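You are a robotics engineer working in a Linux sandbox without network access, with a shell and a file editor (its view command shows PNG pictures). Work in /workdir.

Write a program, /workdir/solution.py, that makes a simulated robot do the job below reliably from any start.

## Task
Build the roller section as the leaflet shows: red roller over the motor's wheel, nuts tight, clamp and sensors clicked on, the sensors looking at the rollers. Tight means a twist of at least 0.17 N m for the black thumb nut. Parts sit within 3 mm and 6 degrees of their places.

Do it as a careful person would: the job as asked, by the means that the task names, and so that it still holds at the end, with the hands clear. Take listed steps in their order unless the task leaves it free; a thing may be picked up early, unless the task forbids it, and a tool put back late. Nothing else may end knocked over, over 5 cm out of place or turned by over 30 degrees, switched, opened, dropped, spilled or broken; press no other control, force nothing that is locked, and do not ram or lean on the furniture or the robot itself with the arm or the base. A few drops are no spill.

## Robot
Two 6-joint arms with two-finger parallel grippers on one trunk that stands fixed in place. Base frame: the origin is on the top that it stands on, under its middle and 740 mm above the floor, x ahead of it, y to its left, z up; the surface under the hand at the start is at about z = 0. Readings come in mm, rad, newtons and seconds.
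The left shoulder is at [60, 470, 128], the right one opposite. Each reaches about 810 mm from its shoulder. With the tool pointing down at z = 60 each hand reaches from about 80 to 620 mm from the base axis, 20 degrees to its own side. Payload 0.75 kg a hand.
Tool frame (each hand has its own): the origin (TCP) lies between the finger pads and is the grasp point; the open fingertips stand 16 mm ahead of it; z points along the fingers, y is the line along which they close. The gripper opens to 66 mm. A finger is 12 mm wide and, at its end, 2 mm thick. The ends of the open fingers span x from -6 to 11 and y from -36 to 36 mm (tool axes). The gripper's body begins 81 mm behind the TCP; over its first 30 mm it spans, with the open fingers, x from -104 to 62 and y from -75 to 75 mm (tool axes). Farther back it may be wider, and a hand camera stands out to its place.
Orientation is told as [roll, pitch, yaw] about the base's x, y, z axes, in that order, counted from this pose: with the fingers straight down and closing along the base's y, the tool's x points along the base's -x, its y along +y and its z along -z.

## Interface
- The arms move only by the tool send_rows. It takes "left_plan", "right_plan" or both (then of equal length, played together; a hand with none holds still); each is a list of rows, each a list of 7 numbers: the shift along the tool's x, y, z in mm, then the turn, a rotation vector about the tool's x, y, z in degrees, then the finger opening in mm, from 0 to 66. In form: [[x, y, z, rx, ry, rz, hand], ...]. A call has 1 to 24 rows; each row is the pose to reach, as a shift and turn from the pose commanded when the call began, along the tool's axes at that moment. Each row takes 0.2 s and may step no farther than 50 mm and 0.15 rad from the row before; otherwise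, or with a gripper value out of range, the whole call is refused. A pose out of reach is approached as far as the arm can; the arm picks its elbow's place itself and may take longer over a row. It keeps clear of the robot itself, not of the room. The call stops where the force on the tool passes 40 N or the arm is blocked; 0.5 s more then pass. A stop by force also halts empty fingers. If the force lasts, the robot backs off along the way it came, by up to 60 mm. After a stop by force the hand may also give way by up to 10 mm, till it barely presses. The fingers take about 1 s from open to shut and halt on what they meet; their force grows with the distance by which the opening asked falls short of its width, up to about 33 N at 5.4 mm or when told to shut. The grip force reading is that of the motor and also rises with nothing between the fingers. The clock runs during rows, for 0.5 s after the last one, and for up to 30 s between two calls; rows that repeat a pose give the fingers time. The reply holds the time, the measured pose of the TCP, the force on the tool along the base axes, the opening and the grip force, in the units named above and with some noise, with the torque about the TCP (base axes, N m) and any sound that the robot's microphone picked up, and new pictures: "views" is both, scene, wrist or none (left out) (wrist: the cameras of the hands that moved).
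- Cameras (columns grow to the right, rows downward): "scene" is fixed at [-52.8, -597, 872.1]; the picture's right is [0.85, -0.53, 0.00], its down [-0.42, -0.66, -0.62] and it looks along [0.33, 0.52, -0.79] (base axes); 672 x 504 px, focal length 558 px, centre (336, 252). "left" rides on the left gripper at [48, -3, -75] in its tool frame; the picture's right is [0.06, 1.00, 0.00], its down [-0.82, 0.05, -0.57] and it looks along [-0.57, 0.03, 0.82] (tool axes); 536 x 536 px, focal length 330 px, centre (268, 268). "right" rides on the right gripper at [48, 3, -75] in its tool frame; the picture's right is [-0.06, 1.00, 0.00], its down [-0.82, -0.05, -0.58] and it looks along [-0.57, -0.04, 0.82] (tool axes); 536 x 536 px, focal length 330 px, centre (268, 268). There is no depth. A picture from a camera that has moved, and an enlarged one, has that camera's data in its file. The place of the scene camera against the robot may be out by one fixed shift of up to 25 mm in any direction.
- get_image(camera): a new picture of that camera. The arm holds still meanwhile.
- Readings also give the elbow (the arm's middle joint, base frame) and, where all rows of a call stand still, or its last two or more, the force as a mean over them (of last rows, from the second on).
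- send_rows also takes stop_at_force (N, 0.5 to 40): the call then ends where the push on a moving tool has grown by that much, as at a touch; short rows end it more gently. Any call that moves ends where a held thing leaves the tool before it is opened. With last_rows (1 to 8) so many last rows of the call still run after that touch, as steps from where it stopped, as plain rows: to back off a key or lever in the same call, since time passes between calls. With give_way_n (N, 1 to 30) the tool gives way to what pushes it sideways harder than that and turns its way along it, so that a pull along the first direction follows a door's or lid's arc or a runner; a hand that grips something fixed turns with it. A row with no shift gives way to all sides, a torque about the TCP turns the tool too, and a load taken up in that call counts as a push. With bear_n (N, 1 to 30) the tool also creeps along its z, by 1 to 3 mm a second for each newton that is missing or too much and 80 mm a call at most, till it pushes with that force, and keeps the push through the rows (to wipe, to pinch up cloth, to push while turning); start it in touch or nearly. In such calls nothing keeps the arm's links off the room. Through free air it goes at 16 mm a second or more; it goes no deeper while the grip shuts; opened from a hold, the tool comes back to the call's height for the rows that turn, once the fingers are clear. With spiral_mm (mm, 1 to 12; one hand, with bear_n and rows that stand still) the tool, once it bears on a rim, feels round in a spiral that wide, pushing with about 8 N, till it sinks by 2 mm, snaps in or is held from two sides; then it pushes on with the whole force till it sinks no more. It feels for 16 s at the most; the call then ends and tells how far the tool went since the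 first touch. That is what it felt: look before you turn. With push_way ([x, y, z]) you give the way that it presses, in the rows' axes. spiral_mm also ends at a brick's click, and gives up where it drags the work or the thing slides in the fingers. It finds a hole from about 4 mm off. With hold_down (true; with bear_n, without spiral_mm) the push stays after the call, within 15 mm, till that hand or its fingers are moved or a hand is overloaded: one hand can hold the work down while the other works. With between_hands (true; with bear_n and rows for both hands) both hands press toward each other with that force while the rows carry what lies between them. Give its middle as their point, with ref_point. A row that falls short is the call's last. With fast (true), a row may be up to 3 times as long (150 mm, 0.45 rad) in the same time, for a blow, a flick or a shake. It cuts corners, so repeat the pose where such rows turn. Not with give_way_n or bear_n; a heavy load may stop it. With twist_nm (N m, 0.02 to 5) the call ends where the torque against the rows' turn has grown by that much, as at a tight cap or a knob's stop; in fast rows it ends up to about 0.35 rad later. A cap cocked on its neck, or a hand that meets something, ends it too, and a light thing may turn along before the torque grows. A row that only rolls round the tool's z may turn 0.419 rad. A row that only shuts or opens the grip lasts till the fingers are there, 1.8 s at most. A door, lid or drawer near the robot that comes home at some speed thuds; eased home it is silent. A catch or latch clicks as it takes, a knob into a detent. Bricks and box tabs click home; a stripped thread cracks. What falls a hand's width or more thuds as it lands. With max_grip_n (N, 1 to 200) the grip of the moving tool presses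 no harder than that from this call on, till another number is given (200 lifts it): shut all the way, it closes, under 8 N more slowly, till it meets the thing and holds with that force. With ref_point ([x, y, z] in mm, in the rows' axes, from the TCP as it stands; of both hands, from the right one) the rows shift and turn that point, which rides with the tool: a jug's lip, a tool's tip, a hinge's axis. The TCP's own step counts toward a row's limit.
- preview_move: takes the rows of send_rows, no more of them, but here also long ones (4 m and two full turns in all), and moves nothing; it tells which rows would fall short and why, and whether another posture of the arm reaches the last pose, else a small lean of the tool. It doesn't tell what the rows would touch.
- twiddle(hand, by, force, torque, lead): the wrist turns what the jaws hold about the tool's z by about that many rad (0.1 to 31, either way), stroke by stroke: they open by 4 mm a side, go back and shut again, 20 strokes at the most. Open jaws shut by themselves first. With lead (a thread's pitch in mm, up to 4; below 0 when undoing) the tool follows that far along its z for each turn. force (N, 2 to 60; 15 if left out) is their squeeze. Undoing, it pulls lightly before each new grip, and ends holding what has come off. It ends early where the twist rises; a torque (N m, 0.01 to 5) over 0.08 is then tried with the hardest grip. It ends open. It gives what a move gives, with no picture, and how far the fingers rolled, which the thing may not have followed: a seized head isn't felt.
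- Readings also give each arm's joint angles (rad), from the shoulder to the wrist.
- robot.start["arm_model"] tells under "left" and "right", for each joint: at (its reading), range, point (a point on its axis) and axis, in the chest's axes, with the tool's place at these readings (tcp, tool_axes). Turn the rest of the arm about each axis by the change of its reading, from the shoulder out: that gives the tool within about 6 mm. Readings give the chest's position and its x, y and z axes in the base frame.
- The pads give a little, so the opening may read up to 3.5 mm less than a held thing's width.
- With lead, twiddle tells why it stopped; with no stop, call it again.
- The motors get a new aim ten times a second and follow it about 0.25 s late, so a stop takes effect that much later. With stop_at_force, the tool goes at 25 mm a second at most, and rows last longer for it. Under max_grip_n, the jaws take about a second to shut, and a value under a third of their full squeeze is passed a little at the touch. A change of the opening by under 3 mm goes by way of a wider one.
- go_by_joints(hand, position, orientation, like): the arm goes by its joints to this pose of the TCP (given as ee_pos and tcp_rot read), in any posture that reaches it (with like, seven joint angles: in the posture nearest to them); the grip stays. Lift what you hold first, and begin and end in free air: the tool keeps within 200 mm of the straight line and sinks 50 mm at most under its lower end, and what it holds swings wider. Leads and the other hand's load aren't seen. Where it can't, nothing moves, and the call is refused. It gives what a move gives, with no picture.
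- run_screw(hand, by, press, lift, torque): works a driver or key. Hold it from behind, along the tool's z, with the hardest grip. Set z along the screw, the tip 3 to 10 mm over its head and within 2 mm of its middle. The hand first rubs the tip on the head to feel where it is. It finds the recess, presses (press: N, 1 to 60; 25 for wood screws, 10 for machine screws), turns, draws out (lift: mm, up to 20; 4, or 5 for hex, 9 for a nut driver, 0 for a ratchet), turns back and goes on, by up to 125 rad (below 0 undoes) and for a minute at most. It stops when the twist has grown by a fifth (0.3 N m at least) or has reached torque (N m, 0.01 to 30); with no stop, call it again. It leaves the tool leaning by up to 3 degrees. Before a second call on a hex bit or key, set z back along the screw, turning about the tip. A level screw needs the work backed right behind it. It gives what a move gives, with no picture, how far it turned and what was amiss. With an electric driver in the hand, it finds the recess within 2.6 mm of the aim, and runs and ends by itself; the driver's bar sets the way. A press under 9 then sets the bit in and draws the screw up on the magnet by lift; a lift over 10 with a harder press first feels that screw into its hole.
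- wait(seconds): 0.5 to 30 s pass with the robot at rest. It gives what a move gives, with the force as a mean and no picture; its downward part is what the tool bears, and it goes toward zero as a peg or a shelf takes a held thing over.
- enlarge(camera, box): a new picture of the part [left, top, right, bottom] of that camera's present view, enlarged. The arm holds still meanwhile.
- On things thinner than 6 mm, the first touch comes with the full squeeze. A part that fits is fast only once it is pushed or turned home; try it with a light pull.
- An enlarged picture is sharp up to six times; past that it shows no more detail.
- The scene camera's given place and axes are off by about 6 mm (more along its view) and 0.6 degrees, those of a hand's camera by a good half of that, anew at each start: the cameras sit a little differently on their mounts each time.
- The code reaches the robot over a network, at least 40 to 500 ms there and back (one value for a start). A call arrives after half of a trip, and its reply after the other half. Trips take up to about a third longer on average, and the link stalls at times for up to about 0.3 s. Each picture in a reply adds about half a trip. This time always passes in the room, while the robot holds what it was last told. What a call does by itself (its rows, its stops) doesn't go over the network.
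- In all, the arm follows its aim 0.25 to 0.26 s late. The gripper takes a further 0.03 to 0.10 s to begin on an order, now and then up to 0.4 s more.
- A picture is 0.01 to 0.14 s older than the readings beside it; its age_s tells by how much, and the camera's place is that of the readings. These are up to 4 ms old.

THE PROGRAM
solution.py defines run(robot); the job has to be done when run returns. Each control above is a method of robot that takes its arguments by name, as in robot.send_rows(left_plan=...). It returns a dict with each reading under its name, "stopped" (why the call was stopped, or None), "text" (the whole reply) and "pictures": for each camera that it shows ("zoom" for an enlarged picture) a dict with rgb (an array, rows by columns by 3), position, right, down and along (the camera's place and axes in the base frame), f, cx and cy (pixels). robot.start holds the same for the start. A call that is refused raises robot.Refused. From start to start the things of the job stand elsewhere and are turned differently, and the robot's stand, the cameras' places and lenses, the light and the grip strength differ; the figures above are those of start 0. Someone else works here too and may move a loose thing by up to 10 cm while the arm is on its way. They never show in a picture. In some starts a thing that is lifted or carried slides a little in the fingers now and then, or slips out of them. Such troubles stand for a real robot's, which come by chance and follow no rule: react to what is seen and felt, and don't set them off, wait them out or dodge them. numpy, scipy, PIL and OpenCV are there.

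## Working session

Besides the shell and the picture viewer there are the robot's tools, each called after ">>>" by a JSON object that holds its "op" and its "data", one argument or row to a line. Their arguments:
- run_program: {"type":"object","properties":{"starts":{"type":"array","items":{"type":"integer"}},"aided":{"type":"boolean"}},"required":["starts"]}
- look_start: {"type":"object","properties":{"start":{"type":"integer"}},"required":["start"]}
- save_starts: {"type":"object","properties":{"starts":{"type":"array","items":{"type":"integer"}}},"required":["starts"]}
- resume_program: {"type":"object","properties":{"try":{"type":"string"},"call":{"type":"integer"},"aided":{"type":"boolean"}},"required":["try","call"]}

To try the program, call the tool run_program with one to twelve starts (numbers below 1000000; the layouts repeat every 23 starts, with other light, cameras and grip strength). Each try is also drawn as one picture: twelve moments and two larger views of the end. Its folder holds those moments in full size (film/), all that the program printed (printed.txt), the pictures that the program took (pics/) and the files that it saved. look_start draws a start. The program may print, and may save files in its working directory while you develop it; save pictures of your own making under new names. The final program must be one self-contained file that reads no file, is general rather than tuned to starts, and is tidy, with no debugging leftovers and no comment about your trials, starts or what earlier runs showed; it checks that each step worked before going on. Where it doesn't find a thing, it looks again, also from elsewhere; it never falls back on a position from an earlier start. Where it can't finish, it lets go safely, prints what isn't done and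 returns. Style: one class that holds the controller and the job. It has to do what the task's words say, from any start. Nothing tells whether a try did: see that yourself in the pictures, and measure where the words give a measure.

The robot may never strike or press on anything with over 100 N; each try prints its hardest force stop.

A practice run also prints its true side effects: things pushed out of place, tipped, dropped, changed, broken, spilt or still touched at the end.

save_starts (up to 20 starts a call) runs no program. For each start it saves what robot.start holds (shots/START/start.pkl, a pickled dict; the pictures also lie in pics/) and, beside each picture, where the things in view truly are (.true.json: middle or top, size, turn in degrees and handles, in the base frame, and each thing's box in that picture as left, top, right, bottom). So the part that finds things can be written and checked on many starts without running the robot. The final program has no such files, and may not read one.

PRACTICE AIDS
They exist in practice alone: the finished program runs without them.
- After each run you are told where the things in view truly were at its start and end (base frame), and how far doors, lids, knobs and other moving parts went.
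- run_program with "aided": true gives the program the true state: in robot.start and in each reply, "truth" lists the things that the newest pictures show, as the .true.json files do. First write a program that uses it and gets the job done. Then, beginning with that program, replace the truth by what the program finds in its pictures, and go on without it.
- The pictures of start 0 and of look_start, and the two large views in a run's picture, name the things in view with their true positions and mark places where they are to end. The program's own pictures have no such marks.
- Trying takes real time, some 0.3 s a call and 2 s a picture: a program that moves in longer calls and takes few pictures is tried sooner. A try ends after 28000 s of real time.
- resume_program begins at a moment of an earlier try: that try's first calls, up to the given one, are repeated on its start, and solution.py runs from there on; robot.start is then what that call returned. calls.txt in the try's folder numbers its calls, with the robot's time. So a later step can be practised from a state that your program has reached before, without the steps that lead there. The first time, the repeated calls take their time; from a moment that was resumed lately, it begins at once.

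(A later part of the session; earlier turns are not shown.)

```bash
cd /workdir/src; cat a_geometry.py ab_models.py
```

```text
"""Builds the roller section with two arms, guided by the hand cameras.

Every part is a small set of convex solids. Parts are found by colour and located by fitting their
edges. One Kalman filter ties the parts, the plate, the camera mounts and the arms' joint errors
together, and the arms are servoed through their joint friction to the poses that it gives.
Lengths are in mm.
"""
import contextlib
import functools
import itertools
import re
from types import SimpleNamespace as Bag

import cv2
import numpy as np
from scipy.linalg import block_diag
from scipy.spatial import ConvexHull
from scipy.spatial.transform import Rotation

cv2.setNumThreads(1)

UP = np.array([0.0, 0.0, 1.0])
TOOL_DOWN = np.diag([-1.0, 1.0, -1.0])


# ---------------------------------------------------------------------------------------- poses
def pose(at=(0, 0, 0), turn=None):
    """A 4x4 pose from a position and a rotation matrix."""
    T = np.eye(4)
    T[:3, 3] = at
    if turn is not None:
        T[:3, :3] = turn
    return T


def rot(vector):
    return cv2.Rodrigues(np.array(vector, float))[0]


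def turned(x=0.0, y=0.0, z=0.0):
    """A pure turn: degrees about x, then y, then z."""
    return pose(turn=Rotation.from_euler("xyz", (x, y, z), degrees=True).as_matrix())


def flat(x, y, z=0.0, yaw=0.0):
    return pose((x, y, z), rot(UP * np.radians(yaw)))


def raised(T, height):
    return pose(UP * height) @ T


def inv(T):
    return pose(-T[:3, :3].T @ T[:3, 3], T[:3, :3].T)


def put(T, points):
    return np.asarray(points, float) @ T[:3, :3].T + T[:3, 3]


def step(vector):
    """A pose from a shift and a rotation vector."""
    return pose(vector[:3], rot(vector[3:]))


def six(T):
    return np.r_[T[:3, 3], Rotation.from_matrix(T[:3, :3]).as_rotvec()]


def between(A, B):
    """The shift and the rotation vector, in base axes, that lead from pose A to pose B."""
    return six(pose(B[:3, 3] - A[:3, 3], B[:3, :3] @ A[:3, :3].T))


def skew(v):
    return np.array([[0, -v[2], v[1]], [v[2], 0, -v[0]], [-v[1], v[0], 0]])


def adjoint(T):
    """Carries a small step in T's own axes over to the axes that T is given in."""
    R = T[:3, :3]
    return np.block([[R, skew(T[:3, 3]) @ R], [np.zeros((3, 3)), R]])


def spread(mm, degrees):
    """Covariance of a small step with these standard deviations."""
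    return np.diag(np.r_[np.ones(3) * mm, np.radians(np.ones(3) * degrees)] ** 2)


def level_spread(T, mm, degrees):
    """Covariance, in T's own axes, of a step whose standard deviations are told in base axes."""
    A = adjoint(pose(turn=T[:3, :3].T))
    return A @ spread(mm, degrees) @ A.T


def length(v):
    return np.linalg.norm(v, axis=-1)


def unit(v):
    return v / (length(v)[..., None] + 1e-12)


def yaw_of(T):
    return np.degrees(np.arctan2(T[1, 0], T[0, 0]))


def wrap(angle, period=360.0):
    return (angle + period / 2) % period - period / 2


# ----------------------------------------------------------------------------------------- arms
JOINTS = [0, 1, 3, 4, 5, 6]
SHOULDER, ELBOW, ROLL = 1, 2, 5


def read_chain(start, side):
    """An arm's joint axes in the base frame."""
    model = start["arm_model"][side]
    square = lambda axes: Rotation.from_matrix(np.array(axes, float).T).as_matrix()
    chest = pose(start["chest position"], square(start["chest axes"]))
    at, point, axis, limits = (np.array(model[key], float)[JOINTS] for key in ("at", "point", "axis", "range"))
    return Bag(at=at, point=put(chest, point), axis=unit(axis @ chest[:3, :3].T), limits=limits,
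               tool=chest @ pose(model["tcp"], square(model["tool_axes"])))


def forward(chain, q):
    """The tool's pose, its Jacobian, and a point on each joint's axis."""
    R, shift, axes, points = np.eye(3), np.zeros(3), np.empty((6, 3)), np.empty((6, 3))
    for j in range(6):
        axes[j], points[j] = R @ chain.axis[j], R @ chain.point[j] + shift
        R = R @ rot(chain.axis[j] * (q[j] - chain.at[j]))
        shift = points[j] - R @ chain.point[j]
    T = pose(shift, R) @ chain.tool
    return T, np.vstack([np.cross(axes, T[:3, 3] - points).T, axes.T]), points


def backward(chain, T, q):
    """Joint angles near q that give this pose, or None."""
    for _ in range(40):
        now, J, _ = forward(chain, q)
        miss = between(now, T)
        if length(miss[:3]) < 1e-3 and length(miss[3:]) < 1e-5:
            return q
        change = np.linalg.lstsq(J, miss, rcond=None)[0]
        q = q + change * min(1.0, 0.4 / np.abs(change).max())
        if q[ELBOW] < 0.2:
            return None
    return None


def weight_torques(chain, q):
    """The rough torque (N m) that the arm's weight puts on each joint."""
    T, J, p = forward(chain, q)
    masses = (0.8, (p[1] + p[2]) / 2, 2), (0.8, (p[2] + p[4]) / 2, 3), (0.9, (p[4] + T[:3, 3]) / 2, 5)
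    torques = np.zeros(6)
    for mass, at, borne_by in masses:
        torques[:borne_by] += (np.cross(at - p, -9.81e-3 * mass * UP) * J[3:].T).sum(1)[:borne_by]
    return torques


# --------------------------------------------------------------------------------------- solids
COLOURS = dict(mat=(35, 82, 103), plate=(192, 187, 182), pink=(150, 60, 78), green=(104, 136, 72),
               navy=(32, 36, 72), grey=(66, 66, 68), steel=(140, 142, 144), gear=(114, 115, 117),
               black=(34, 34, 34), red=(148, 51, 58), purple=(115, 106, 146), yellow=(164, 144, 58),
               blue=(52, 84, 130), white=(200, 198, 198), cap=(91, 84, 86), tray=(60, 60, 62),
               hole=(36, 36, 36), bore=(14, 14, 14), olive=(56, 48, 16), hidden=(33, 33, 33))
PAINT = {name: k for k, name in enumerate(COLOURS)}
OPPONENT = np.array([[0.33, 0.33, 0.33], [0.7, -0.7, 0.0], [0.4, 0.4, -0.8]])
TINT = np.log(np.array(list(COLOURS.values()), float) + 12) @ OPPONENT.T


def hull(paint, corners, edges=(), rounding=0.0):
    """A convex solid; its edges are pairs of corner numbers."""
    corners = np.array(corners, float)
    planes = np.unique(np.round(ConvexHull(corners).equations, 6), axis=0)
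    return Bag(paint=PAINT[paint], corners=corners, planes=planes, edges=list(edges), rounding=rounding, radius=None)


def prism(paint, outline, low, high, axis=2, rounding=0.0):
    """A convex outline drawn out from low to high along an axis."""
    n = len(outline)
    corners = [np.insert(np.array(p, float), axis, h) for h in (low, high) for p in outline]
    edges = [(a + k, a + (k + 1) % n) for a in (0, n) for k in range(n)] + [(k, k + n) for k in range(n)]
    return hull(paint, corners, edges, rounding)


def box(paint, x0, x1, y0, y1, z0, z1, rounding=0.0):
    return prism(paint, [(x0, y0), (x1, y0), (x1, y1), (x0, y1)], z0, z1, 2, rounding)


def rod(paint, a, b, radius, rounding=0.0):
    a, b = np.array(a, float), np.array(b, float)
    axis = unit(b - a)
    u = unit(np.cross(axis, (0.3, 0.5, 0.8)))
    v = np.cross(axis, u)
    angles = np.arange(12)[:, None] * np.pi / 6
    ring = 1.02 * radius * (np.cos(angles) * u + np.sin(angles) * v)
    return Bag(paint=PAINT[paint], corners=np.vstack([a + ring, b + ring]), a=a, b=b, axis=axis, u=u, v=v,
               radius=radius, rounding=rounding)


def moved(solid, T):
    """A copy of a solid at another pose."""
    copy = Bag(**vars(solid))
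    copy.corners = put(T, solid.corners)
    if solid.radius is None:
        copy.planes = solid.planes @ inv(T)
    else:
        copy.a, copy.b = put(T, [solid.a, solid.b])
        copy.axis, copy.u, copy.v = np.array([solid.axis, solid.u, solid.v]) @ T[:3, :3].T
    return copy


def edge_runs(s):
    """For each edge of a solid: its length, and a function from a fraction of it to point, way and two normals."""
    if s.radius is None:
        for i, j in s.edges:
            a, b = s.corners[i], s.corners[j]
            off = np.abs(s.planes @ np.r_[a, 1]) + np.abs(s.planes @ np.r_[b, 1])
            first, second = s.planes[np.argsort(off)[:2], :3]
            way, span = unit(b - a), length(b - a) - 1.0 - s.rounding
            yield span, lambda t: ((a + b) / 2 + (t - 0.5) * span * way, way, first, second)
    else:
        out = lambda t: np.cos(2 * np.pi * t) * s.u + np.sin(2 * np.pi * t) * s.v
        for end, normal in ((s.a, -s.axis), (s.b, s.axis)):
            yield 2 * np.pi * s.radius, lambda t: (end + s.radius * out(t), out(t + 0.25), out(t), normal)


def shape(solids):
    """A rigid set of solids with points strewn along its edges.

    Each row holds a point, its edge's way and two normals, the solid's number, a serial number and the rounding.
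    """
    rows = [np.zeros((0, 15))]
    for k, s in enumerate(solids):
        for span, run in edge_runs(s):
            n = max(0, int(span / 0.5))
            serial = np.arange(n)[:, None]
            columns = run((serial + 0.5) / max(n, 1)) + (k, serial - n // 2, s.rounding)
            rows.append(np.hstack([column + np.zeros((n, 1)) for column in columns]))
    return Bag(solids=solids, rows=np.vstack(rows), corners=np.vstack([s.corners for s in solids]))


def clearance(solids, points):
    """About how far each of the points is from the solids."""
    least = np.full(len(points), np.inf)
    for s in solids:
        if s.radius is None:
            off = (points @ s.planes[:, :3].T + s.planes[:, 3]).max(1)
        else:
            h = (points - s.a) @ s.axis
            off = np.max([length(points - s.a - h[:, None] * s.axis) - s.radius, -h, h - length(s.b - s.a)], 0)
        least = np.minimum(least, off)
    return least


# ---------------------------------------------------------------------------------------- parts
# The plate's x runs along the roller section, its y points to the sensor posts and its top is at z = 0.
# A part's axes are those of the plate when it sits in its place.
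PLATE_TOP = 16.0
WALL_TOP = 60.3
SLOTS = [38.0 * k - 95.0 for k in range(6)]


def hole(x, y, z, radius, paint="hole"):
    return rod(paint, (x, y, z - 0.1), (x, y, z + 0.02), radius)


def plate_solids():
    solids = [box("plate", -185, 185, -60, 80, -13, 0, 0.8)]
    for s, paint, edge in ((-1, "pink", -60), (1, "green", 80)):
        solids += [box(paint, -148, 148, 35 * s - 4, 35 * s + 4, -0.5, 0.03),
                   box("grey", 76 * s - 7, 76 * s + 7, 57, 71, 0, 58, 0.8),
                   box("grey", 76 * s - 4, 76 * s + 4, 60, 68, 58, 68, 0.8),
                   box("grey", 44.2 * s - 77.5, 44.2 * s - 74.5, -12, 12, 0, 5, 0.5),
                   box("grey", -77, -57, 15.2 * s - 1.5, 15.2 * s + 1.5, 0, 5, 0.5),
                   rod("steel", (-44.2, 18.1 * s, 0), (-44.2, 18.1 * s, 7.5), 1.9)]
        for e in (-1, 1):
            solids += [rod("steel", (160 * e, 35 * s, 0), (160 * e, 35 * s, 17), 2.8),
                       box("navy", 170.6 * e, 185.9 * e, edge - 8 * s, edge + 0.9 * s, -13, 0.6, 0.8)]
    return solids


def motor_solids():
    return [box("green", -42, 42, -13, 13, 0, 5, 0.7), box("gear", -40.2, 4, -11.9, 11.9, 5, 33, 1.5),
            rod("steel", (4, 0, 17.7), (35.8, 0, 17.7), 12), rod("cap", (35.8, 0, 17.7), (41, 0, 17.7), 11.9, 1.0),
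            rod("black", (-19, 14.6, 23.8), (-19, 21.5, 23.8), 16.7, 0.7),
            rod("pink", (-19, 21.4, 23.8), (-19, 21.6, 23.8), 9)]


def clamp_solids():
    legs = [box("pink", -8, 8, 14 * s, 22 * s, 0, 31, 0.7) for s in (-1, 1)]
    return [box("pink", -8, 8, -22, 22, 31, 35.5, 0.7)] + legs


def frame_solids(paint):
    floor = 49.3
    solids = [box(paint, -174, 174, -12, 12, 0, 5.5, 0.7), box(paint, -126, 126, -4, 4, 5.5, floor, 0.7)]
    for a, b in zip([-126] + [x + 3.5 for x in SLOTS], [x - 3.5 for x in SLOTS] + [126]):
        outline = [(a, floor), (b, floor), (b, WALL_TOP - 2), (b - 2, WALL_TOP), (a + 2, WALL_TOP), (a, WALL_TOP - 2)]
        solids.append(prism(paint, outline, -4, 4, 1, 0.7))
    solids += [rod("steel", (x, 0, WALL_TOP), (x, 0, 69), 2.5, 1.0) for x in (-116, -76, 76, 116)]
    return solids + [hole(x, 0, 5.5, 3.6) for x in (-160, 160)]


def nut_solids():
    angles = np.radians(np.arange(12) * 30 + 15)
    return [prism("black", 12.35 * np.c_[np.cos(angles), np.sin(angles)], 4, 15, 2, 0.7),
            rod("black", (0, 0, 0), (0, 0, 4), 7), hole(0, 0, 15, 3.35, "bore")]


def roller_solids(paint):
    return [rod(paint, (0, -27, 0), (0, 27, 0), 11, 1.0), rod("black", (0, -30, 0), (0, 30, 0), 5),
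            rod("steel", (0, -40, 0), (0, 40, 0), 3)]


def rail_solids():
    return [box("purple", -105, 105, -6, 6, 0, 12, 0.7)] + [hole(x, 0, 12, 3) for x in (-76, 76)]


def stop_solids():
    return [box("yellow", -7, 7, -43, 43, 0, 18, 0.7)] + [hole(0, y, 18, 3.2, "olive") for y in (-35, 35)]


def sensor_solids():
    return [box("blue", -13, 13, -9, 9, 0, 28, 0.8), prism("white", [(-8, 6), (0, -6), (8, 6)], 27.9, 28.03),
            rod("black", (-4, -9, 22), (-4, -15, 22), 2.5, 1.5), rod("steel", (4, -9, 22), (4, -15, 22), 2.5, 1.5)]


def fingers(opening, paint="hidden"):
    """Both fingers in the tool's axes."""
    solids = []
    for s in (-1, 1):
        corners = np.array([(7.8, 0.1, 16), (-2.1, 0.1, 16), (7.8, 2, 16), (-2.1, 2, 16),
                            (22.8, 25.8, -50), (-23.7, 5.6, -50), (21.7, 5.6, -50), (-23.7, 25.8, -50)])
        root = [(-24, -49), (19, -41), (26.5, -46), (29, -53), (23, -85), (-35, -85)]
        solids += [hull(paint, (corners + (0, opening / 2, 0)) * (1, s, 1), [(0, 1), (2, 4), (1, 5)]),
                   hull("hidden", [(x, s * (opening / 2 + y), z) for x, z in root for y in (5.5, 32)])]
    return shape(solids)


def grasps(tip, across, width, leans=(0,), spins=(0,), pad=3.0):
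    """Poses of the tool on a part: the fingertips go to tip and close along the axis across, on this width.

    The hand may lean about the closing line, and spin about the y of a round part.
    """
    return [Bag(width=width, T=turned(y=spin) @ pose(tip + UP * 5 * abs(np.sin(np.radians(lean))))
                @ turned(y=lean, z=flip + 90 * (across == "x")) @ pose(turn=TOOL_DOWN) @ pose((-pad, 0, -FINGERTIP[2])))
            for flip in (0, 180) for lean in leans for spin in spins]


def kind(solids, paint, count, period, holds, rim, pegs=(0, 0), spins=(0,), rests=(0.0,), spares=(), click=False):
    """What the job needs to know about one kind of part.

    paint: the colour to look for; period: the turn after which it looks the same; spins: the same about its y;
    rim: its height over its seat when it first touches; pegs: this point and its opposite must be in line then;
    rests: the heights at which it may lie; spares: grasps for when the usual holds are awkward.
    The open fingers may come down off centre by one of the asides.
    """
    turns = [turned(y=spin, z=yaw) for yaw in range(0, 360, period) for spin in spins]
    return Bag(model=shape(solids), paint=PAINT[paint], count=count, period=period, grasps=holds, turns=turns, rim=rim,
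               pegs=np.outer((-1, 1), np.r_[pegs, 0.0]), rests=rests, spares=spares, click=click,
               asides=(0, 4.5, -4.5) + (9.5, -9.5) * (len(spins) > 1))


def frame_kind(paint):
    return kind(frame_solids(paint), paint, 1, 180, grasps((0, 0, 40), "y", 8, TILTS), 17, (160, 0))


def roller_kind(paint, count):
    holds = [grasps((0, y, -6), "x", 22, (0, -14, 14, -28, 28), TILTS[:7]) for y in (0, 16)]
    return kind(roller_solids(paint), paint, count, 180, holds[0], 13, (0, 35), TILTS[:7], (ON_TRAY, 11.0), holds[1])


FINGERTIP = np.array([3.0, 0.0, 16.0])
TILTS = (0, -8, 8, -16, 16, -24, 24, -32, 32)
PLATE = kind(plate_solids(), "plate", 1, 360, [], 0, rests=(PLATE_TOP,))
TRAY = shape([box("tray", -25, 25, -42, 42, 0, 3.9)])
ON_TRAY = 15.0
CRADLES = [pose((x, y, 0)) for x in (-50, 0, 50) for y in (-100, 0, 100) if x or y]  # a roller's neighbours in the tray
KINDS = {
    "pink frame": frame_kind("pink"),
    "green frame": frame_kind("green"),
    "rail": kind(rail_solids(), "purple", 2, 180, grasps((0, 0, 3), "y", 12, TILTS), 8.7, (76, 0)),
    "stop": kind(stop_solids(), "yellow", 2, 180, grasps((0, 0, 5), "x", 14, TILTS), 8.7, (0, 35)),
    "red roller": roller_kind("red", 1),
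    "clamp": kind(clamp_solids(), "pink", 1, 180,
                  grasps((0, 0, 18), "y", 44, TILTS) + grasps((0, 0, 20), "x", 16, TILTS), 7.5, (0, 18),
                  spares=grasps((0, 16, 18), "x", 16, TILTS), click=True),
    "sensor": kind(sensor_solids(), "white", 2, 360, grasps((0, 0, 10), "x", 26, TILTS[:5]), 10, (8, 0), click=True),
    "motor": kind(motor_solids(), "gear", 1, 360, grasps((11, 0, 9), "y", 24), 5, (40, 0),
                  spares=[grasp for grasp in grasps((13, 0, 9), "y", 24, TILTS) if grasp.T[0, 2] < -0.1]),
    "steel roller": roller_kind("steel", 5),
    "nut": kind(nut_solids(), "black", 4, 30, grasps((0, 0, 8), "y", 24, pad=0.5), 11.5),
}

# The leaflet's steps: the part, its seat on the plate, and the frames that carry it.
BOTH = ("pink frame", "green frame")
STEPS = ([("motor", flat(-76, 0), ()), ("clamp", flat(-44.2, 0), ()),
          ("green frame", flat(0, 35), ()), ("pink frame", flat(0, -35), ())]
         + [("nut", flat(x, y, 5.5), ()) for x in (160, -160) for y in (35, -35)]
         + [("red roller" if x == SLOTS[0] else "steel roller", flat(x, 0, 52.3), BOTH) for x in SLOTS[::-1]]
         + [("rail", flat(0, 35, WALL_TOP), BOTH[1:]), ("rail", flat(0, -35, WALL_TOP), BOTH[:1])]
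         + [("stop", flat(x, 0, WALL_TOP), BOTH) for x in (116, -116)]
         + [("sensor", flat(x, 64, 58), ()) for x in (76, -76)])

# The hands keep off the back wall, its window sill, the side wall and the leaflet's stand, whose y counts from the
# plate's, and off the camera mast and the arms' feet.
SIDE_WALL = 585.0
ROOM = [box("mat", 733, 900, -900, 900, 0, 900), box("mat", 660, 900, -900, 900, 250, 900),
        box("mat", -200, 900, SIDE_WALL, 900, 0, 900), prism("mat", [(505, 0), (645, 270), (700, 0)], -215, 215, 1)]
STANDS = [rod("mat", (0, 0, 0), (0, 0, 900), 55)]
STANDS += [rod("mat", (60, y, 0), (60, y, top), radius) for y in (-470, 470) for top, radius in ((50, 105), (150, 65))]
# The left foot's zone: its radius at each bearing, and its height.
FOOT, FOOT_TOP = {-110: 124, -90: 118, -75: 109, -55: 120, -35: 126, -15: 121, 0: 113, 15: 123, 45: 130}, 91


def cramp(gap):
    """What it costs to come this near to something."""
    return 4 * np.exp(-gap / 8) if gap > -3 else np.inf


@functools.cache
def hand_points(opening):
    """Points on the outside of the gripper, in the tool's axes."""
    finger = [(x, s * (opening / 2 + y), z) for s in (-1, 1) for z in np.linspace(16, -50, 9)
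              for x in (7.8 + 0.23 * (16 - z), 3, -2.1 - 0.33 * (16 - z)) for y in (0.5, 2 + 0.36 * (16 - z))]
    body = [(x, y, z) for x in (-104, -78, -52, -25, 25, 62) for y in range(-75, 76, 25) for z in (-78, -115, -150)
            if min(abs(x), abs(y)) < 30]
    return np.array(finger + body)
```

```bash
cd /workdir/src; cat b_vision.py bb_spot.py
```

```text
# ------------------------------------------------------------------------------------- pictures
def as_picture(raw):
    rgb = np.asarray(raw["rgb"])
    axes = Rotation.from_matrix(np.array([raw["right"], raw["down"], raw["along"]], float).T).as_matrix()
    return Bag(f=float(raw["f"]), centre=np.array([raw["cx"], raw["cy"]], float), size=np.array(rgb.shape[1::-1]),
               soft=cv2.GaussianBlur(rgb.astype(np.float32), (0, 0), 0.7), told=pose(raw["position"], axes))


def project(picture, points):
    """Pixel places of points that are given in camera axes."""
    return picture.f * points[..., :2] / np.maximum(points[..., 2:], 1e-3) + picture.centre


def rays(picture, pixels):
    pixels = np.asarray(pixels, float)
    return np.concatenate([(pixels - picture.centre) / picture.f, np.ones(pixels.shape[:-1] + (1,))], -1)


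def pierce(s, origin, directions):
    """Where rays enter and leave a solid, and the normal where they enter."""
    if s.radius is None:
        slope = directions @ s.planes[:, :3].T
        t = -(s.planes[:, :3] @ origin + s.planes[:, 3]) / np.where(np.abs(slope) < 1e-9, 1e-9, slope)
        enter = np.where(slope < -1e-9, t, -1e9)
        return enter.max(1), np.where(slope >= -1e-9, t, 1e9).min(1), s.planes[enter.argmax(1), :3]
    start = origin - s.a
    h, slope = start @ s.axis, directions @ s.axis + 1e-12
    o, d = start - h * s.axis, directions - slope[:, None] * s.axis
    a, b = (d * d).sum(1) + 1e-12, d @ o
    square = b * b - a * (o @ o - s.radius ** 2)
    root = np.sqrt(np.maximum(square, 0))
    side, ends = (-b - root) / a, np.array([-h / slope, (length(s.b - s.a) - h) / slope])
    face = np.where((side > ends.min(0))[:, None], (o + side[:, None] * d) / s.radius,
                    -np.sign(slope)[:, None] * s.axis)
    return np.maximum(side, ends.min(0)), np.where(square > 0, np.minimum((-b + root) / a, ends.max(0)), -1e9), face


def trace(scene, picture, pixels):
    """What each pixel's ray meets first: depth, paint, number of the solid, and surface normal."""
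    directions = rays(picture, pixels)
    n = len(directions)
    depth, paint, solid, normal = np.full(n, 1e6), np.zeros(n, int), np.full(n, -1), np.zeros((n, 3))
    number = -1
    for model, T in scene:
        origin, local = inv(T)[:3, 3], directions @ T[:3, :3]
        for s in model.solids:
            number += 1
            seen = put(T, s.corners)
            if seen[:, 2].max() < 1:
                continue
            i = np.arange(n)
            if seen[:, 2].min() > 1:
                uv = project(picture, seen)
                (u0, v0), (u1, v1), (u, v) = uv.min(0) - 2, uv.max(0) + 2, pixels.T
                i = np.flatnonzero((u > u0) & (u < u1) & (v > v0) & (v < v1))
            if len(i):
                near, far, face = pierce(s, origin, local[i])
                hit = (near < far) & (near > 0) & (near < depth[i])
                i = i[hit]
                depth[i], paint[i], solid[i], normal[i] = near[hit], s.paint, number, face[hit] @ T[:3, :3].T
    return depth, paint, solid, normal


def outline_rows(model, eye):
    """The edge points of a model, and those on the sides of its rods as seen from the eye.

    A thick steel rod mirrors what is beside it, so its sides are faint and get fewer points.
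    """
    rows = [model.rows]
    for k, s in enumerate(model.solids):
        if s.radius is None:
            continue
        off = eye - s.a - ((eye - s.a) @ s.axis) * s.axis
        n = int(round(length(s.b - s.a)) * (1 if s.paint == PAINT["steel"] and s.radius > 5 else 2)) - 1
        if length(off) < 1.2 * s.radius or n < 2:
            continue
        cos, serial = s.radius / length(off), np.arange(n)[:, None]
        for side in (-1, 1):
            out = cos * unit(off) + side * np.sqrt(1 - cos * cos) * np.cross(s.axis, unit(off))
            points = s.a + s.radius * out + (serial + 1) / (n + 1) * (s.b - s.a)
            rows.append(np.hstack([c + np.zeros((n, 1)) for c in (points, s.axis, out, out, k, serial - n // 2, 0)]))
    return np.vstack(rows)


def rounded(rows, eye):
    """Where edge points appear, given that the edges are rounded off."""
    points, ways, a, b = (rows[:, k:k + 3] for k in (0, 3, 6, 9))
    view = points - eye
    out = unit(np.cross(ways, view))
    out *= np.sign((out * (a + b)).sum(1))[:, None]
    crease = ((a * view).sum(1) * (b * view).sum(1) > 0)[:, None]
    return points + rows[:, 14:] * (np.where(crease, unit(a + b), out) - (a + b) / (1.001 + (a * b).sum(1))[:, None])


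def visible_edges(picture, model, T, others, gap=5.0):
    """Points on the model's edges that this picture should show, with the paints on both sides."""
    eye = inv(T)[:3, 3]
    rows = outline_rows(model, eye)
    seen = put(T, rows[:, :3])
    uv = project(picture, seen)
    along = project(picture, seen + 0.5 * rows[:, 3:6] @ T[:3, :3].T) - uv
    every = np.maximum(1, np.round(gap / (length(along) + 1e-6)))
    facing = np.minimum(*(((rows[:, :3] - eye) * rows[:, k:k + 3]).sum(1) for k in (6, 9))) < 0.5
    inside = (seen[:, 2] > 15) & (uv > 4).all(1) & (uv < picture.size - 4).all(1)
    i = np.flatnonzero(inside & facing & (rows[:, 13] % every == 0))
    far, across = seen[i, 2], unit(along[i]) @ np.array([[0, 1.0], [-1, 0]])
    probes = uv[i] + np.array([-2.5, -0.4, 0.4, 2.5])[:, None, None] * across
    hits = trace([(model, T)] + list(others), picture, probes.reshape(-1, 2))
    depth, paint, solid, normal = (a.reshape((4, len(i)) + a.shape[1:]) for a in hits)
    own = (solid[1:3] == rows[i, 12]).any(0)
    front = depth[1:3].min(0) > far - 1.5 - 8 * far / picture.f
    bent = (normal[1] * normal[2]).sum(1) < 0.6
    clear = (paint[0] == paint[1]) & (paint[2] == paint[3]) & (paint != PAINT["hidden"]).all(0)
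    k = own & front & clear & ((paint[1] != paint[2]) | bent)
    points = rounded(rows[i[k]], eye)
    mine = (solid[1:3, k] >= 0) & (solid[1:3, k] < len(model.solids))
    return Bag(points=points, uv=project(picture, put(T, points)), across=across[k], before=paint[1][k],
               after=paint[2][k], outward=1.0 * mine[0] - mine[1])


def find_edges(picture, e, reach):
    """Within each point's reach along its normal: where the best edges of the expected colours lie, and how good."""
    offsets = np.arange(-reach.max() - 3, reach.max() + 4, dtype=np.float32)
    along = e.across @ np.array([[0, 1.0], [-1, 0]])
    grid = (e.uv - 0.5)[:, None] + offsets[:, None] * e.across[:, None]
    line = sum(cv2.remap(picture.soft, (grid + t * along[:, None]).astype(np.float32), None, cv2.INTER_LINEAR,
                         borderMode=cv2.BORDER_REPLICATE) for t in (-1.5, 0, 1.5)) / 3
    slope = length((line[:, 2:] - line[:, :-2]) @ OPPONENT.T)
    left, middle, right = slope[:, 1:-3], slope[:, 2:-2], slope[:, 3:-1]
    peak = (middle >= left) & (middle > right)
    place = offsets[3:-3] + np.where(peak, 0.5 * (left - right) / np.minimum(left - 2 * middle + right, -1e-6), 0)
    tint, weights = np.log(line + 12) @ OPPONENT.T, np.array([0.25, 1, 1])
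    change = tint[:, 5:-1] + tint[:, 6:] - tint[:, 1:-5] - tint[:, :-6]
    expected = (TINT[e.after] - TINT[e.before]) * weights
    agree = (unit(change * weights) * unit(expected)[:, None]).sum(2)
    mirrors = np.isin([e.before, e.after], (PAINT["steel"], PAINT["tray"])).all(0)  # either may be the lighter one
    agree[mirrors] = np.abs(agree[mirrors])
    sure = np.clip(length(expected) / 0.17, 0, 1)[:, None]
    match = sure * (0.05 + 0.95 * np.clip(agree, 0, 1) ** 2) + (1 - sure) * 0.5 * unit(change)[..., 0] ** 2
    glare, vivid = line.min(2) > 200, length(TINT[:, None, 1:]) > 0.2
    match = np.maximum(match, 0.4 * (glare[:, 1:-5] & vivid[e.before] | glare[:, 5:-1] & vivid[e.after]))
    middle = middle * (np.abs(offsets[3:-3]) <= reach[:, None])
    strength = (middle / (line[:, 3:-3].mean(2) + 40)) ** 2
    standing = 0.4 + 0.6 * middle / (middle.max(1, keepdims=True) + 1e-6)
    quality = peak * match * standing * strength / (strength + 0.06 ** 2)
    best = np.argsort(-quality, axis=1)[:, :5]
    e.offset, e.quality, e.sure = np.take_along_axis(place, best, 1), np.take_along_axis(quality, best, 1), sure[:, 0]


def gather(picture, model, T, others, cov, most):
    """Edge candidates, searched as far as the covariance asks for. A seventh slope lets the outline swell."""
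    e = visible_edges(picture, model, T, others)
    if len(e.uv) < 3:
        return None
    seen = put(T, e.points)
    scale = picture.f / seen[:, 2:]
    pull = np.c_[e.across, -(e.across * seen[:, :2]).sum(1) / seen[:, 2]] * scale @ T[:3, :3]
    e.slopes = np.c_[pull, np.cross(e.points, pull), e.outward[:, None] * np.hypot(0.25, 0.1 * scale)]
    e.blur = np.hypot(0.5, 0.1 * scale[:, 0])
    doubt = np.sqrt(((e.slopes @ cov) * e.slopes).sum(1))
    find_edges(picture, e, np.clip(2.5 * np.maximum(doubt, np.percentile(doubt, 80)) + 3, 4, most).astype(int))
    return e


def settle(e, steps, lean, information, widths):
    """Robust least squares from several starting steps at once, with a shrinking tolerance."""
    outer = (e.slopes[:, :, None] * e.slopes[:, None]).reshape(-1, 49)
    worth = min(1.0, 60 / len(e.blur))
    for width in widths:
        tolerance = np.hypot(e.blur, width)
        miss = e.offset - (steps @ e.slopes.T)[..., None]
        belief = e.quality * np.exp(-0.5 * (miss / tolerance[:, None]) ** 2)
        total = belief.sum(2)
        weight = worth * total / (total + 0.15) / tolerance ** 2
        miss = (belief * miss).sum(2) / (total + 1e-9)
        normal = (weight @ outer).reshape(-1, 7, 7)
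        pull = (weight * miss) @ e.slopes - (steps + lean) @ information
        steps = steps + np.linalg.solve(normal + information, pull[..., None])[..., 0]
    merit = worth * np.log(total + 0.15).sum(1) - 0.5 * (((steps + lean) @ information) * (steps + lean)).sum(1)
    k = merit.argmax()
    return steps[k], normal[k], total[k]


def support(e, matches):
    """The share of the expected edges that were found. The few that fix a long part lengthwise count extra."""
    found = np.minimum(matches / 0.25, 1)
    share = found @ e.sure / (e.sure.sum() + 3)
    holds = e.sure[:, None] * np.minimum(np.abs(unit(e.slopes[:, :3])[:, :2]) / 0.3, 1) ** 2
    return 0.7 * share + 0.3 * ((found @ holds + 2 * share) / (holds.sum(0) + 2)).min()


def fit(picture, model, guess, cov, others=(), search=None):
    """The pose of a model in camera axes, from its edges and a guess with this covariance, which search narrows."""
    T, information = guess, block_diag(np.linalg.inv(cov), 1)
    doubt = np.linalg.inv(information if search is None else information + block_diag(np.linalg.inv(search), 0))
    draws = np.random.default_rng(0).standard_normal((40, 7))
    result = Bag(T=guess, cov=cov, support=0.0, count=0, slopes=np.zeros((1, 6)))
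    for most, tries, rounds in ((40, 40, 9), (14, 8, 6), (6, 0, 2)):
        e = gather(picture, model, T, others, doubt, most)
        if e is None:
            break
        wide = np.sqrt(np.median(((e.slopes @ doubt) * e.slopes).sum(1)))
        starts = np.vstack([np.zeros(7), draws[:tries] @ np.linalg.cholesky(doubt).T])
        widths = np.r_[np.geomspace(np.clip(0.6 * wide, 0.6, 10), 0.5, rounds), 0, 0, 0]
        move, normal, total = settle(e, starts, np.r_[six(inv(guess) @ T), 0], information, widths)
        T, after = T @ step(move[:6]), np.linalg.inv(normal + information)
        doubt = doubt * 0.06 + after
        result = Bag(T=T, cov=after[:6, :6], support=support(e, total), count=e.sure.sum(), slopes=e.slopes[:, :6])
    return result


def likeness(picture):
    """For each paint, how well each pixel of the halved picture matches it (0 to 1). The mat is the reference."""
    tint = np.log(cv2.resize(picture.soft, None, fx=0.5, fy=0.5, interpolation=cv2.INTER_AREA) + 12) @ OPPONENT.T
    teal = length((tint - TINT[PAINT["mat"]])[..., 1:]) < 0.25
    if teal.mean() > 0.02:
        tint -= (np.median(tint[teal], 0) - TINT[PAINT["mat"]]) * (0.6, 0.2, 0.8)
    tint, cost = tint.astype(np.float32), []
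    for bright, *colour in TINT:
        depth, hue = np.hypot(*colour), np.arctan2(colour[1], colour[0])
        lighter = tint[..., 0] - bright
        deeper = tint[..., 1] * np.cos(hue) + tint[..., 2] * np.sin(hue) - depth * (1 + 0.4 * np.minimum(lighter, 0.3))
        aside = tint[..., 2] * np.cos(hue) - tint[..., 1] * np.sin(hue)
        cost.append((lighter / 0.38) ** 2 + (deeper / (0.05 + 0.2 * depth)) ** 2 + (aside / (0.05 + 0.04 * depth)) ** 2)
    cost = np.array(cost, np.float32)
    return np.exp(-(cost - np.minimum(cost.min(0), 9)) / 4)


def oddness(picture):
    """In place of the likeness, for parts whose colour is washed out: how much each pixel stands out from the mat."""
    half = cv2.resize(picture.soft, None, fx=0.5, fy=0.5, interpolation=cv2.INTER_AREA)
    off = np.log((half + 12) / (cv2.medianBlur(half.astype(np.uint8), 61) + 12.0)) @ OPPONENT.T
    return [1 - np.exp(-length(off / (0.35, 0.18, 0.18)) ** 2).astype(np.float32)] * len(PAINT)


def draw(canvas, outlines, values):
    for uv, value in zip(outlines, values):
        corners = np.round(16 * np.clip(uv - 0.5, -4e3, 4e3)).astype(np.int32)
        cv2.fillConvexPoly(canvas, cv2.convexHull(corners), value, shift=4)
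    return canvas


def on_level(picture, camera, pixel, height):
    """The point at this height that a pixel shows."""
    ray = camera[:3, :3] @ rays(picture, pixel)
    return camera[:3, 3] + ray * (height - camera[2, 3]) / min(ray[2], -1e-3)


def uncovered(picture, scene):
    """The pixels of the halved picture that none of these things cover."""
    seen = [put(T, s.corners) for model, T in scene for s in model.solids if s.paint != PAINT["tray"]]
    outlines = [project(picture, np.c_[c[:, :2], np.maximum(c[:, 2], 4)]) / 2 for c in seen if c[:, 2].max() > 4]
    return cv2.erode(draw(np.ones(picture.size[::-1] // 2, np.uint8), outlines, itertools.repeat(0)), np.ones((3, 3)))


def in_sight(picture, model, T, others):
    """The share of a model that the picture shows, with these other things about."""
    seen = put(T, model.rows[::max(1, len(model.rows) // 150), :3])
    uv = project(picture, seen)
    inside = (seen[:, 2] > 15) & (uv > 0).all(1) & (uv < picture.size).all(1)
    return (trace(others, picture, uv[inside])[0] > seen[inside, 2] - 6).sum() / len(seen)


def match_outline(picture, camera, alike, free, kind, pixel, lies):
    """Of these ways to lie near a pixel, the one whose coloured outline matches best: its score, pose and pixel."""
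    model, view = kind.model, inv(camera)
    middle = (model.corners.min(0) + model.corners.max(0)) / 2
    size = length(np.ptp(model.corners, axis=0)) * picture.f
    size /= put(view, on_level(picture, camera, pixel, put(lies[0], middle)[2]))[2]
    scale = min(1.0, 56 / size)
    half = int(0.6 * size * scale) + 4
    room = half + int(0.35 * size * scale) + 2
    crop = np.array([[2 * scale, 0, 0], [0, 2 * scale, 0]]) + np.outer(room - 0.5 - (pixel - 1) * scale, (0, 0, 1))
    cut = lambda image: cv2.warpAffine(cv2.blur(image, (max(1, round(0.5 / scale)),) * 2), crop, (2 * room, 2 * room))
    maps = {p: cut((2 * alike[p] - 1) * free) for p in {s.paint for s in model.solids}}
    around = cut(alike[kind.paint] * free)
    best = -np.inf, None, None
    for lie in lies:
        centre = put(lie, middle)
        T = pose(on_level(picture, camera, pixel, centre[2]) - centre) @ lie
        solids = sorted(model.solids, key=lambda s: put(T, s.corners)[:, 2].max())
        outlines = [(project(picture, put(view @ T, s.corners)) - pixel) * scale + half for s in solids]
        drawn = draw(np.zeros((2 * half, 2 * half), np.uint8), outlines, [s.paint for s in solids])
        inside = (drawn > 0).astype(np.float32)
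        ring = cv2.dilate(inside, np.ones((7, 7))) - cv2.dilate(inside, np.ones((3, 3)))
        score = sum(cv2.matchTemplate(maps[p], (drawn == p).astype(np.float32), cv2.TM_CCORR) for p in maps)
        score = score / (inside.sum() + 1) - cv2.matchTemplate(around, ring, cv2.TM_CCORR) / (ring.sum() + 1)
        _, top, _, at = cv2.minMaxLoc(score)
        if top > best[0]:
            found = pixel + (np.array(at) - (room - half)) / scale
            best = top, pose(on_level(picture, camera, found, centre[2]) - centre) @ lie, found
    return best


def spot(picture, camera, alike, scene, kind):
    """Rough poses of the things of this kind in a picture, the likeliest first; scene is what is known already."""
    free = uncovered(picture, scene)
    patch = np.sort(np.ptp(np.vstack([s.corners for s in kind.model.solids if s.paint == kind.paint]), axis=0))
    extent = np.sort(np.ptp(kind.model.corners, axis=0))
    blobs = ((alike[kind.paint] * free) > 0.55).astype(np.uint8)
    _, _, stats, centres = cv2.connectedComponentsWithStats(cv2.morphologyEx(blobs, cv2.MORPH_CLOSE, np.ones((3, 3))))
    yaw_step = min(15.0, 60 * extent[0] / extent[2] + 1)
    found = []
    for area, pixel in zip(stats[1:, 4], 2 * centres[1:] + 1):
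        at = on_level(picture, camera, pixel, kind.rests[0] + 10)
        area *= (2 * put(inv(camera), at)[2] / picture.f) ** 2
        if not (on_table(at) and 0.08 * patch[1] * patch[2] < area < 3 * extent[1] * extent[2]):
            continue
        for rest in kind.rests:
            lies = [flat(0, 0, rest, yaw) for yaw in np.arange(0, kind.period, yaw_step)]
            score, T, near = match_outline(picture, camera, alike, free, kind, pixel, lies)
            if score > -0.1:
                lies = [flat(0, 0, rest, yaw_of(T) + k * yaw_step / 2) for k in (-2, -1, 0, 1, 2)]
                found.append(match_outline(picture, camera, alike, free, kind, near, lies)[:2])
    return [T for score, T in sorted(found, key=lambda hit: -hit[0]) if score > 0]


def on_table(at):
    return 40 < at[0] < 720 and abs(at[1]) < 640
```

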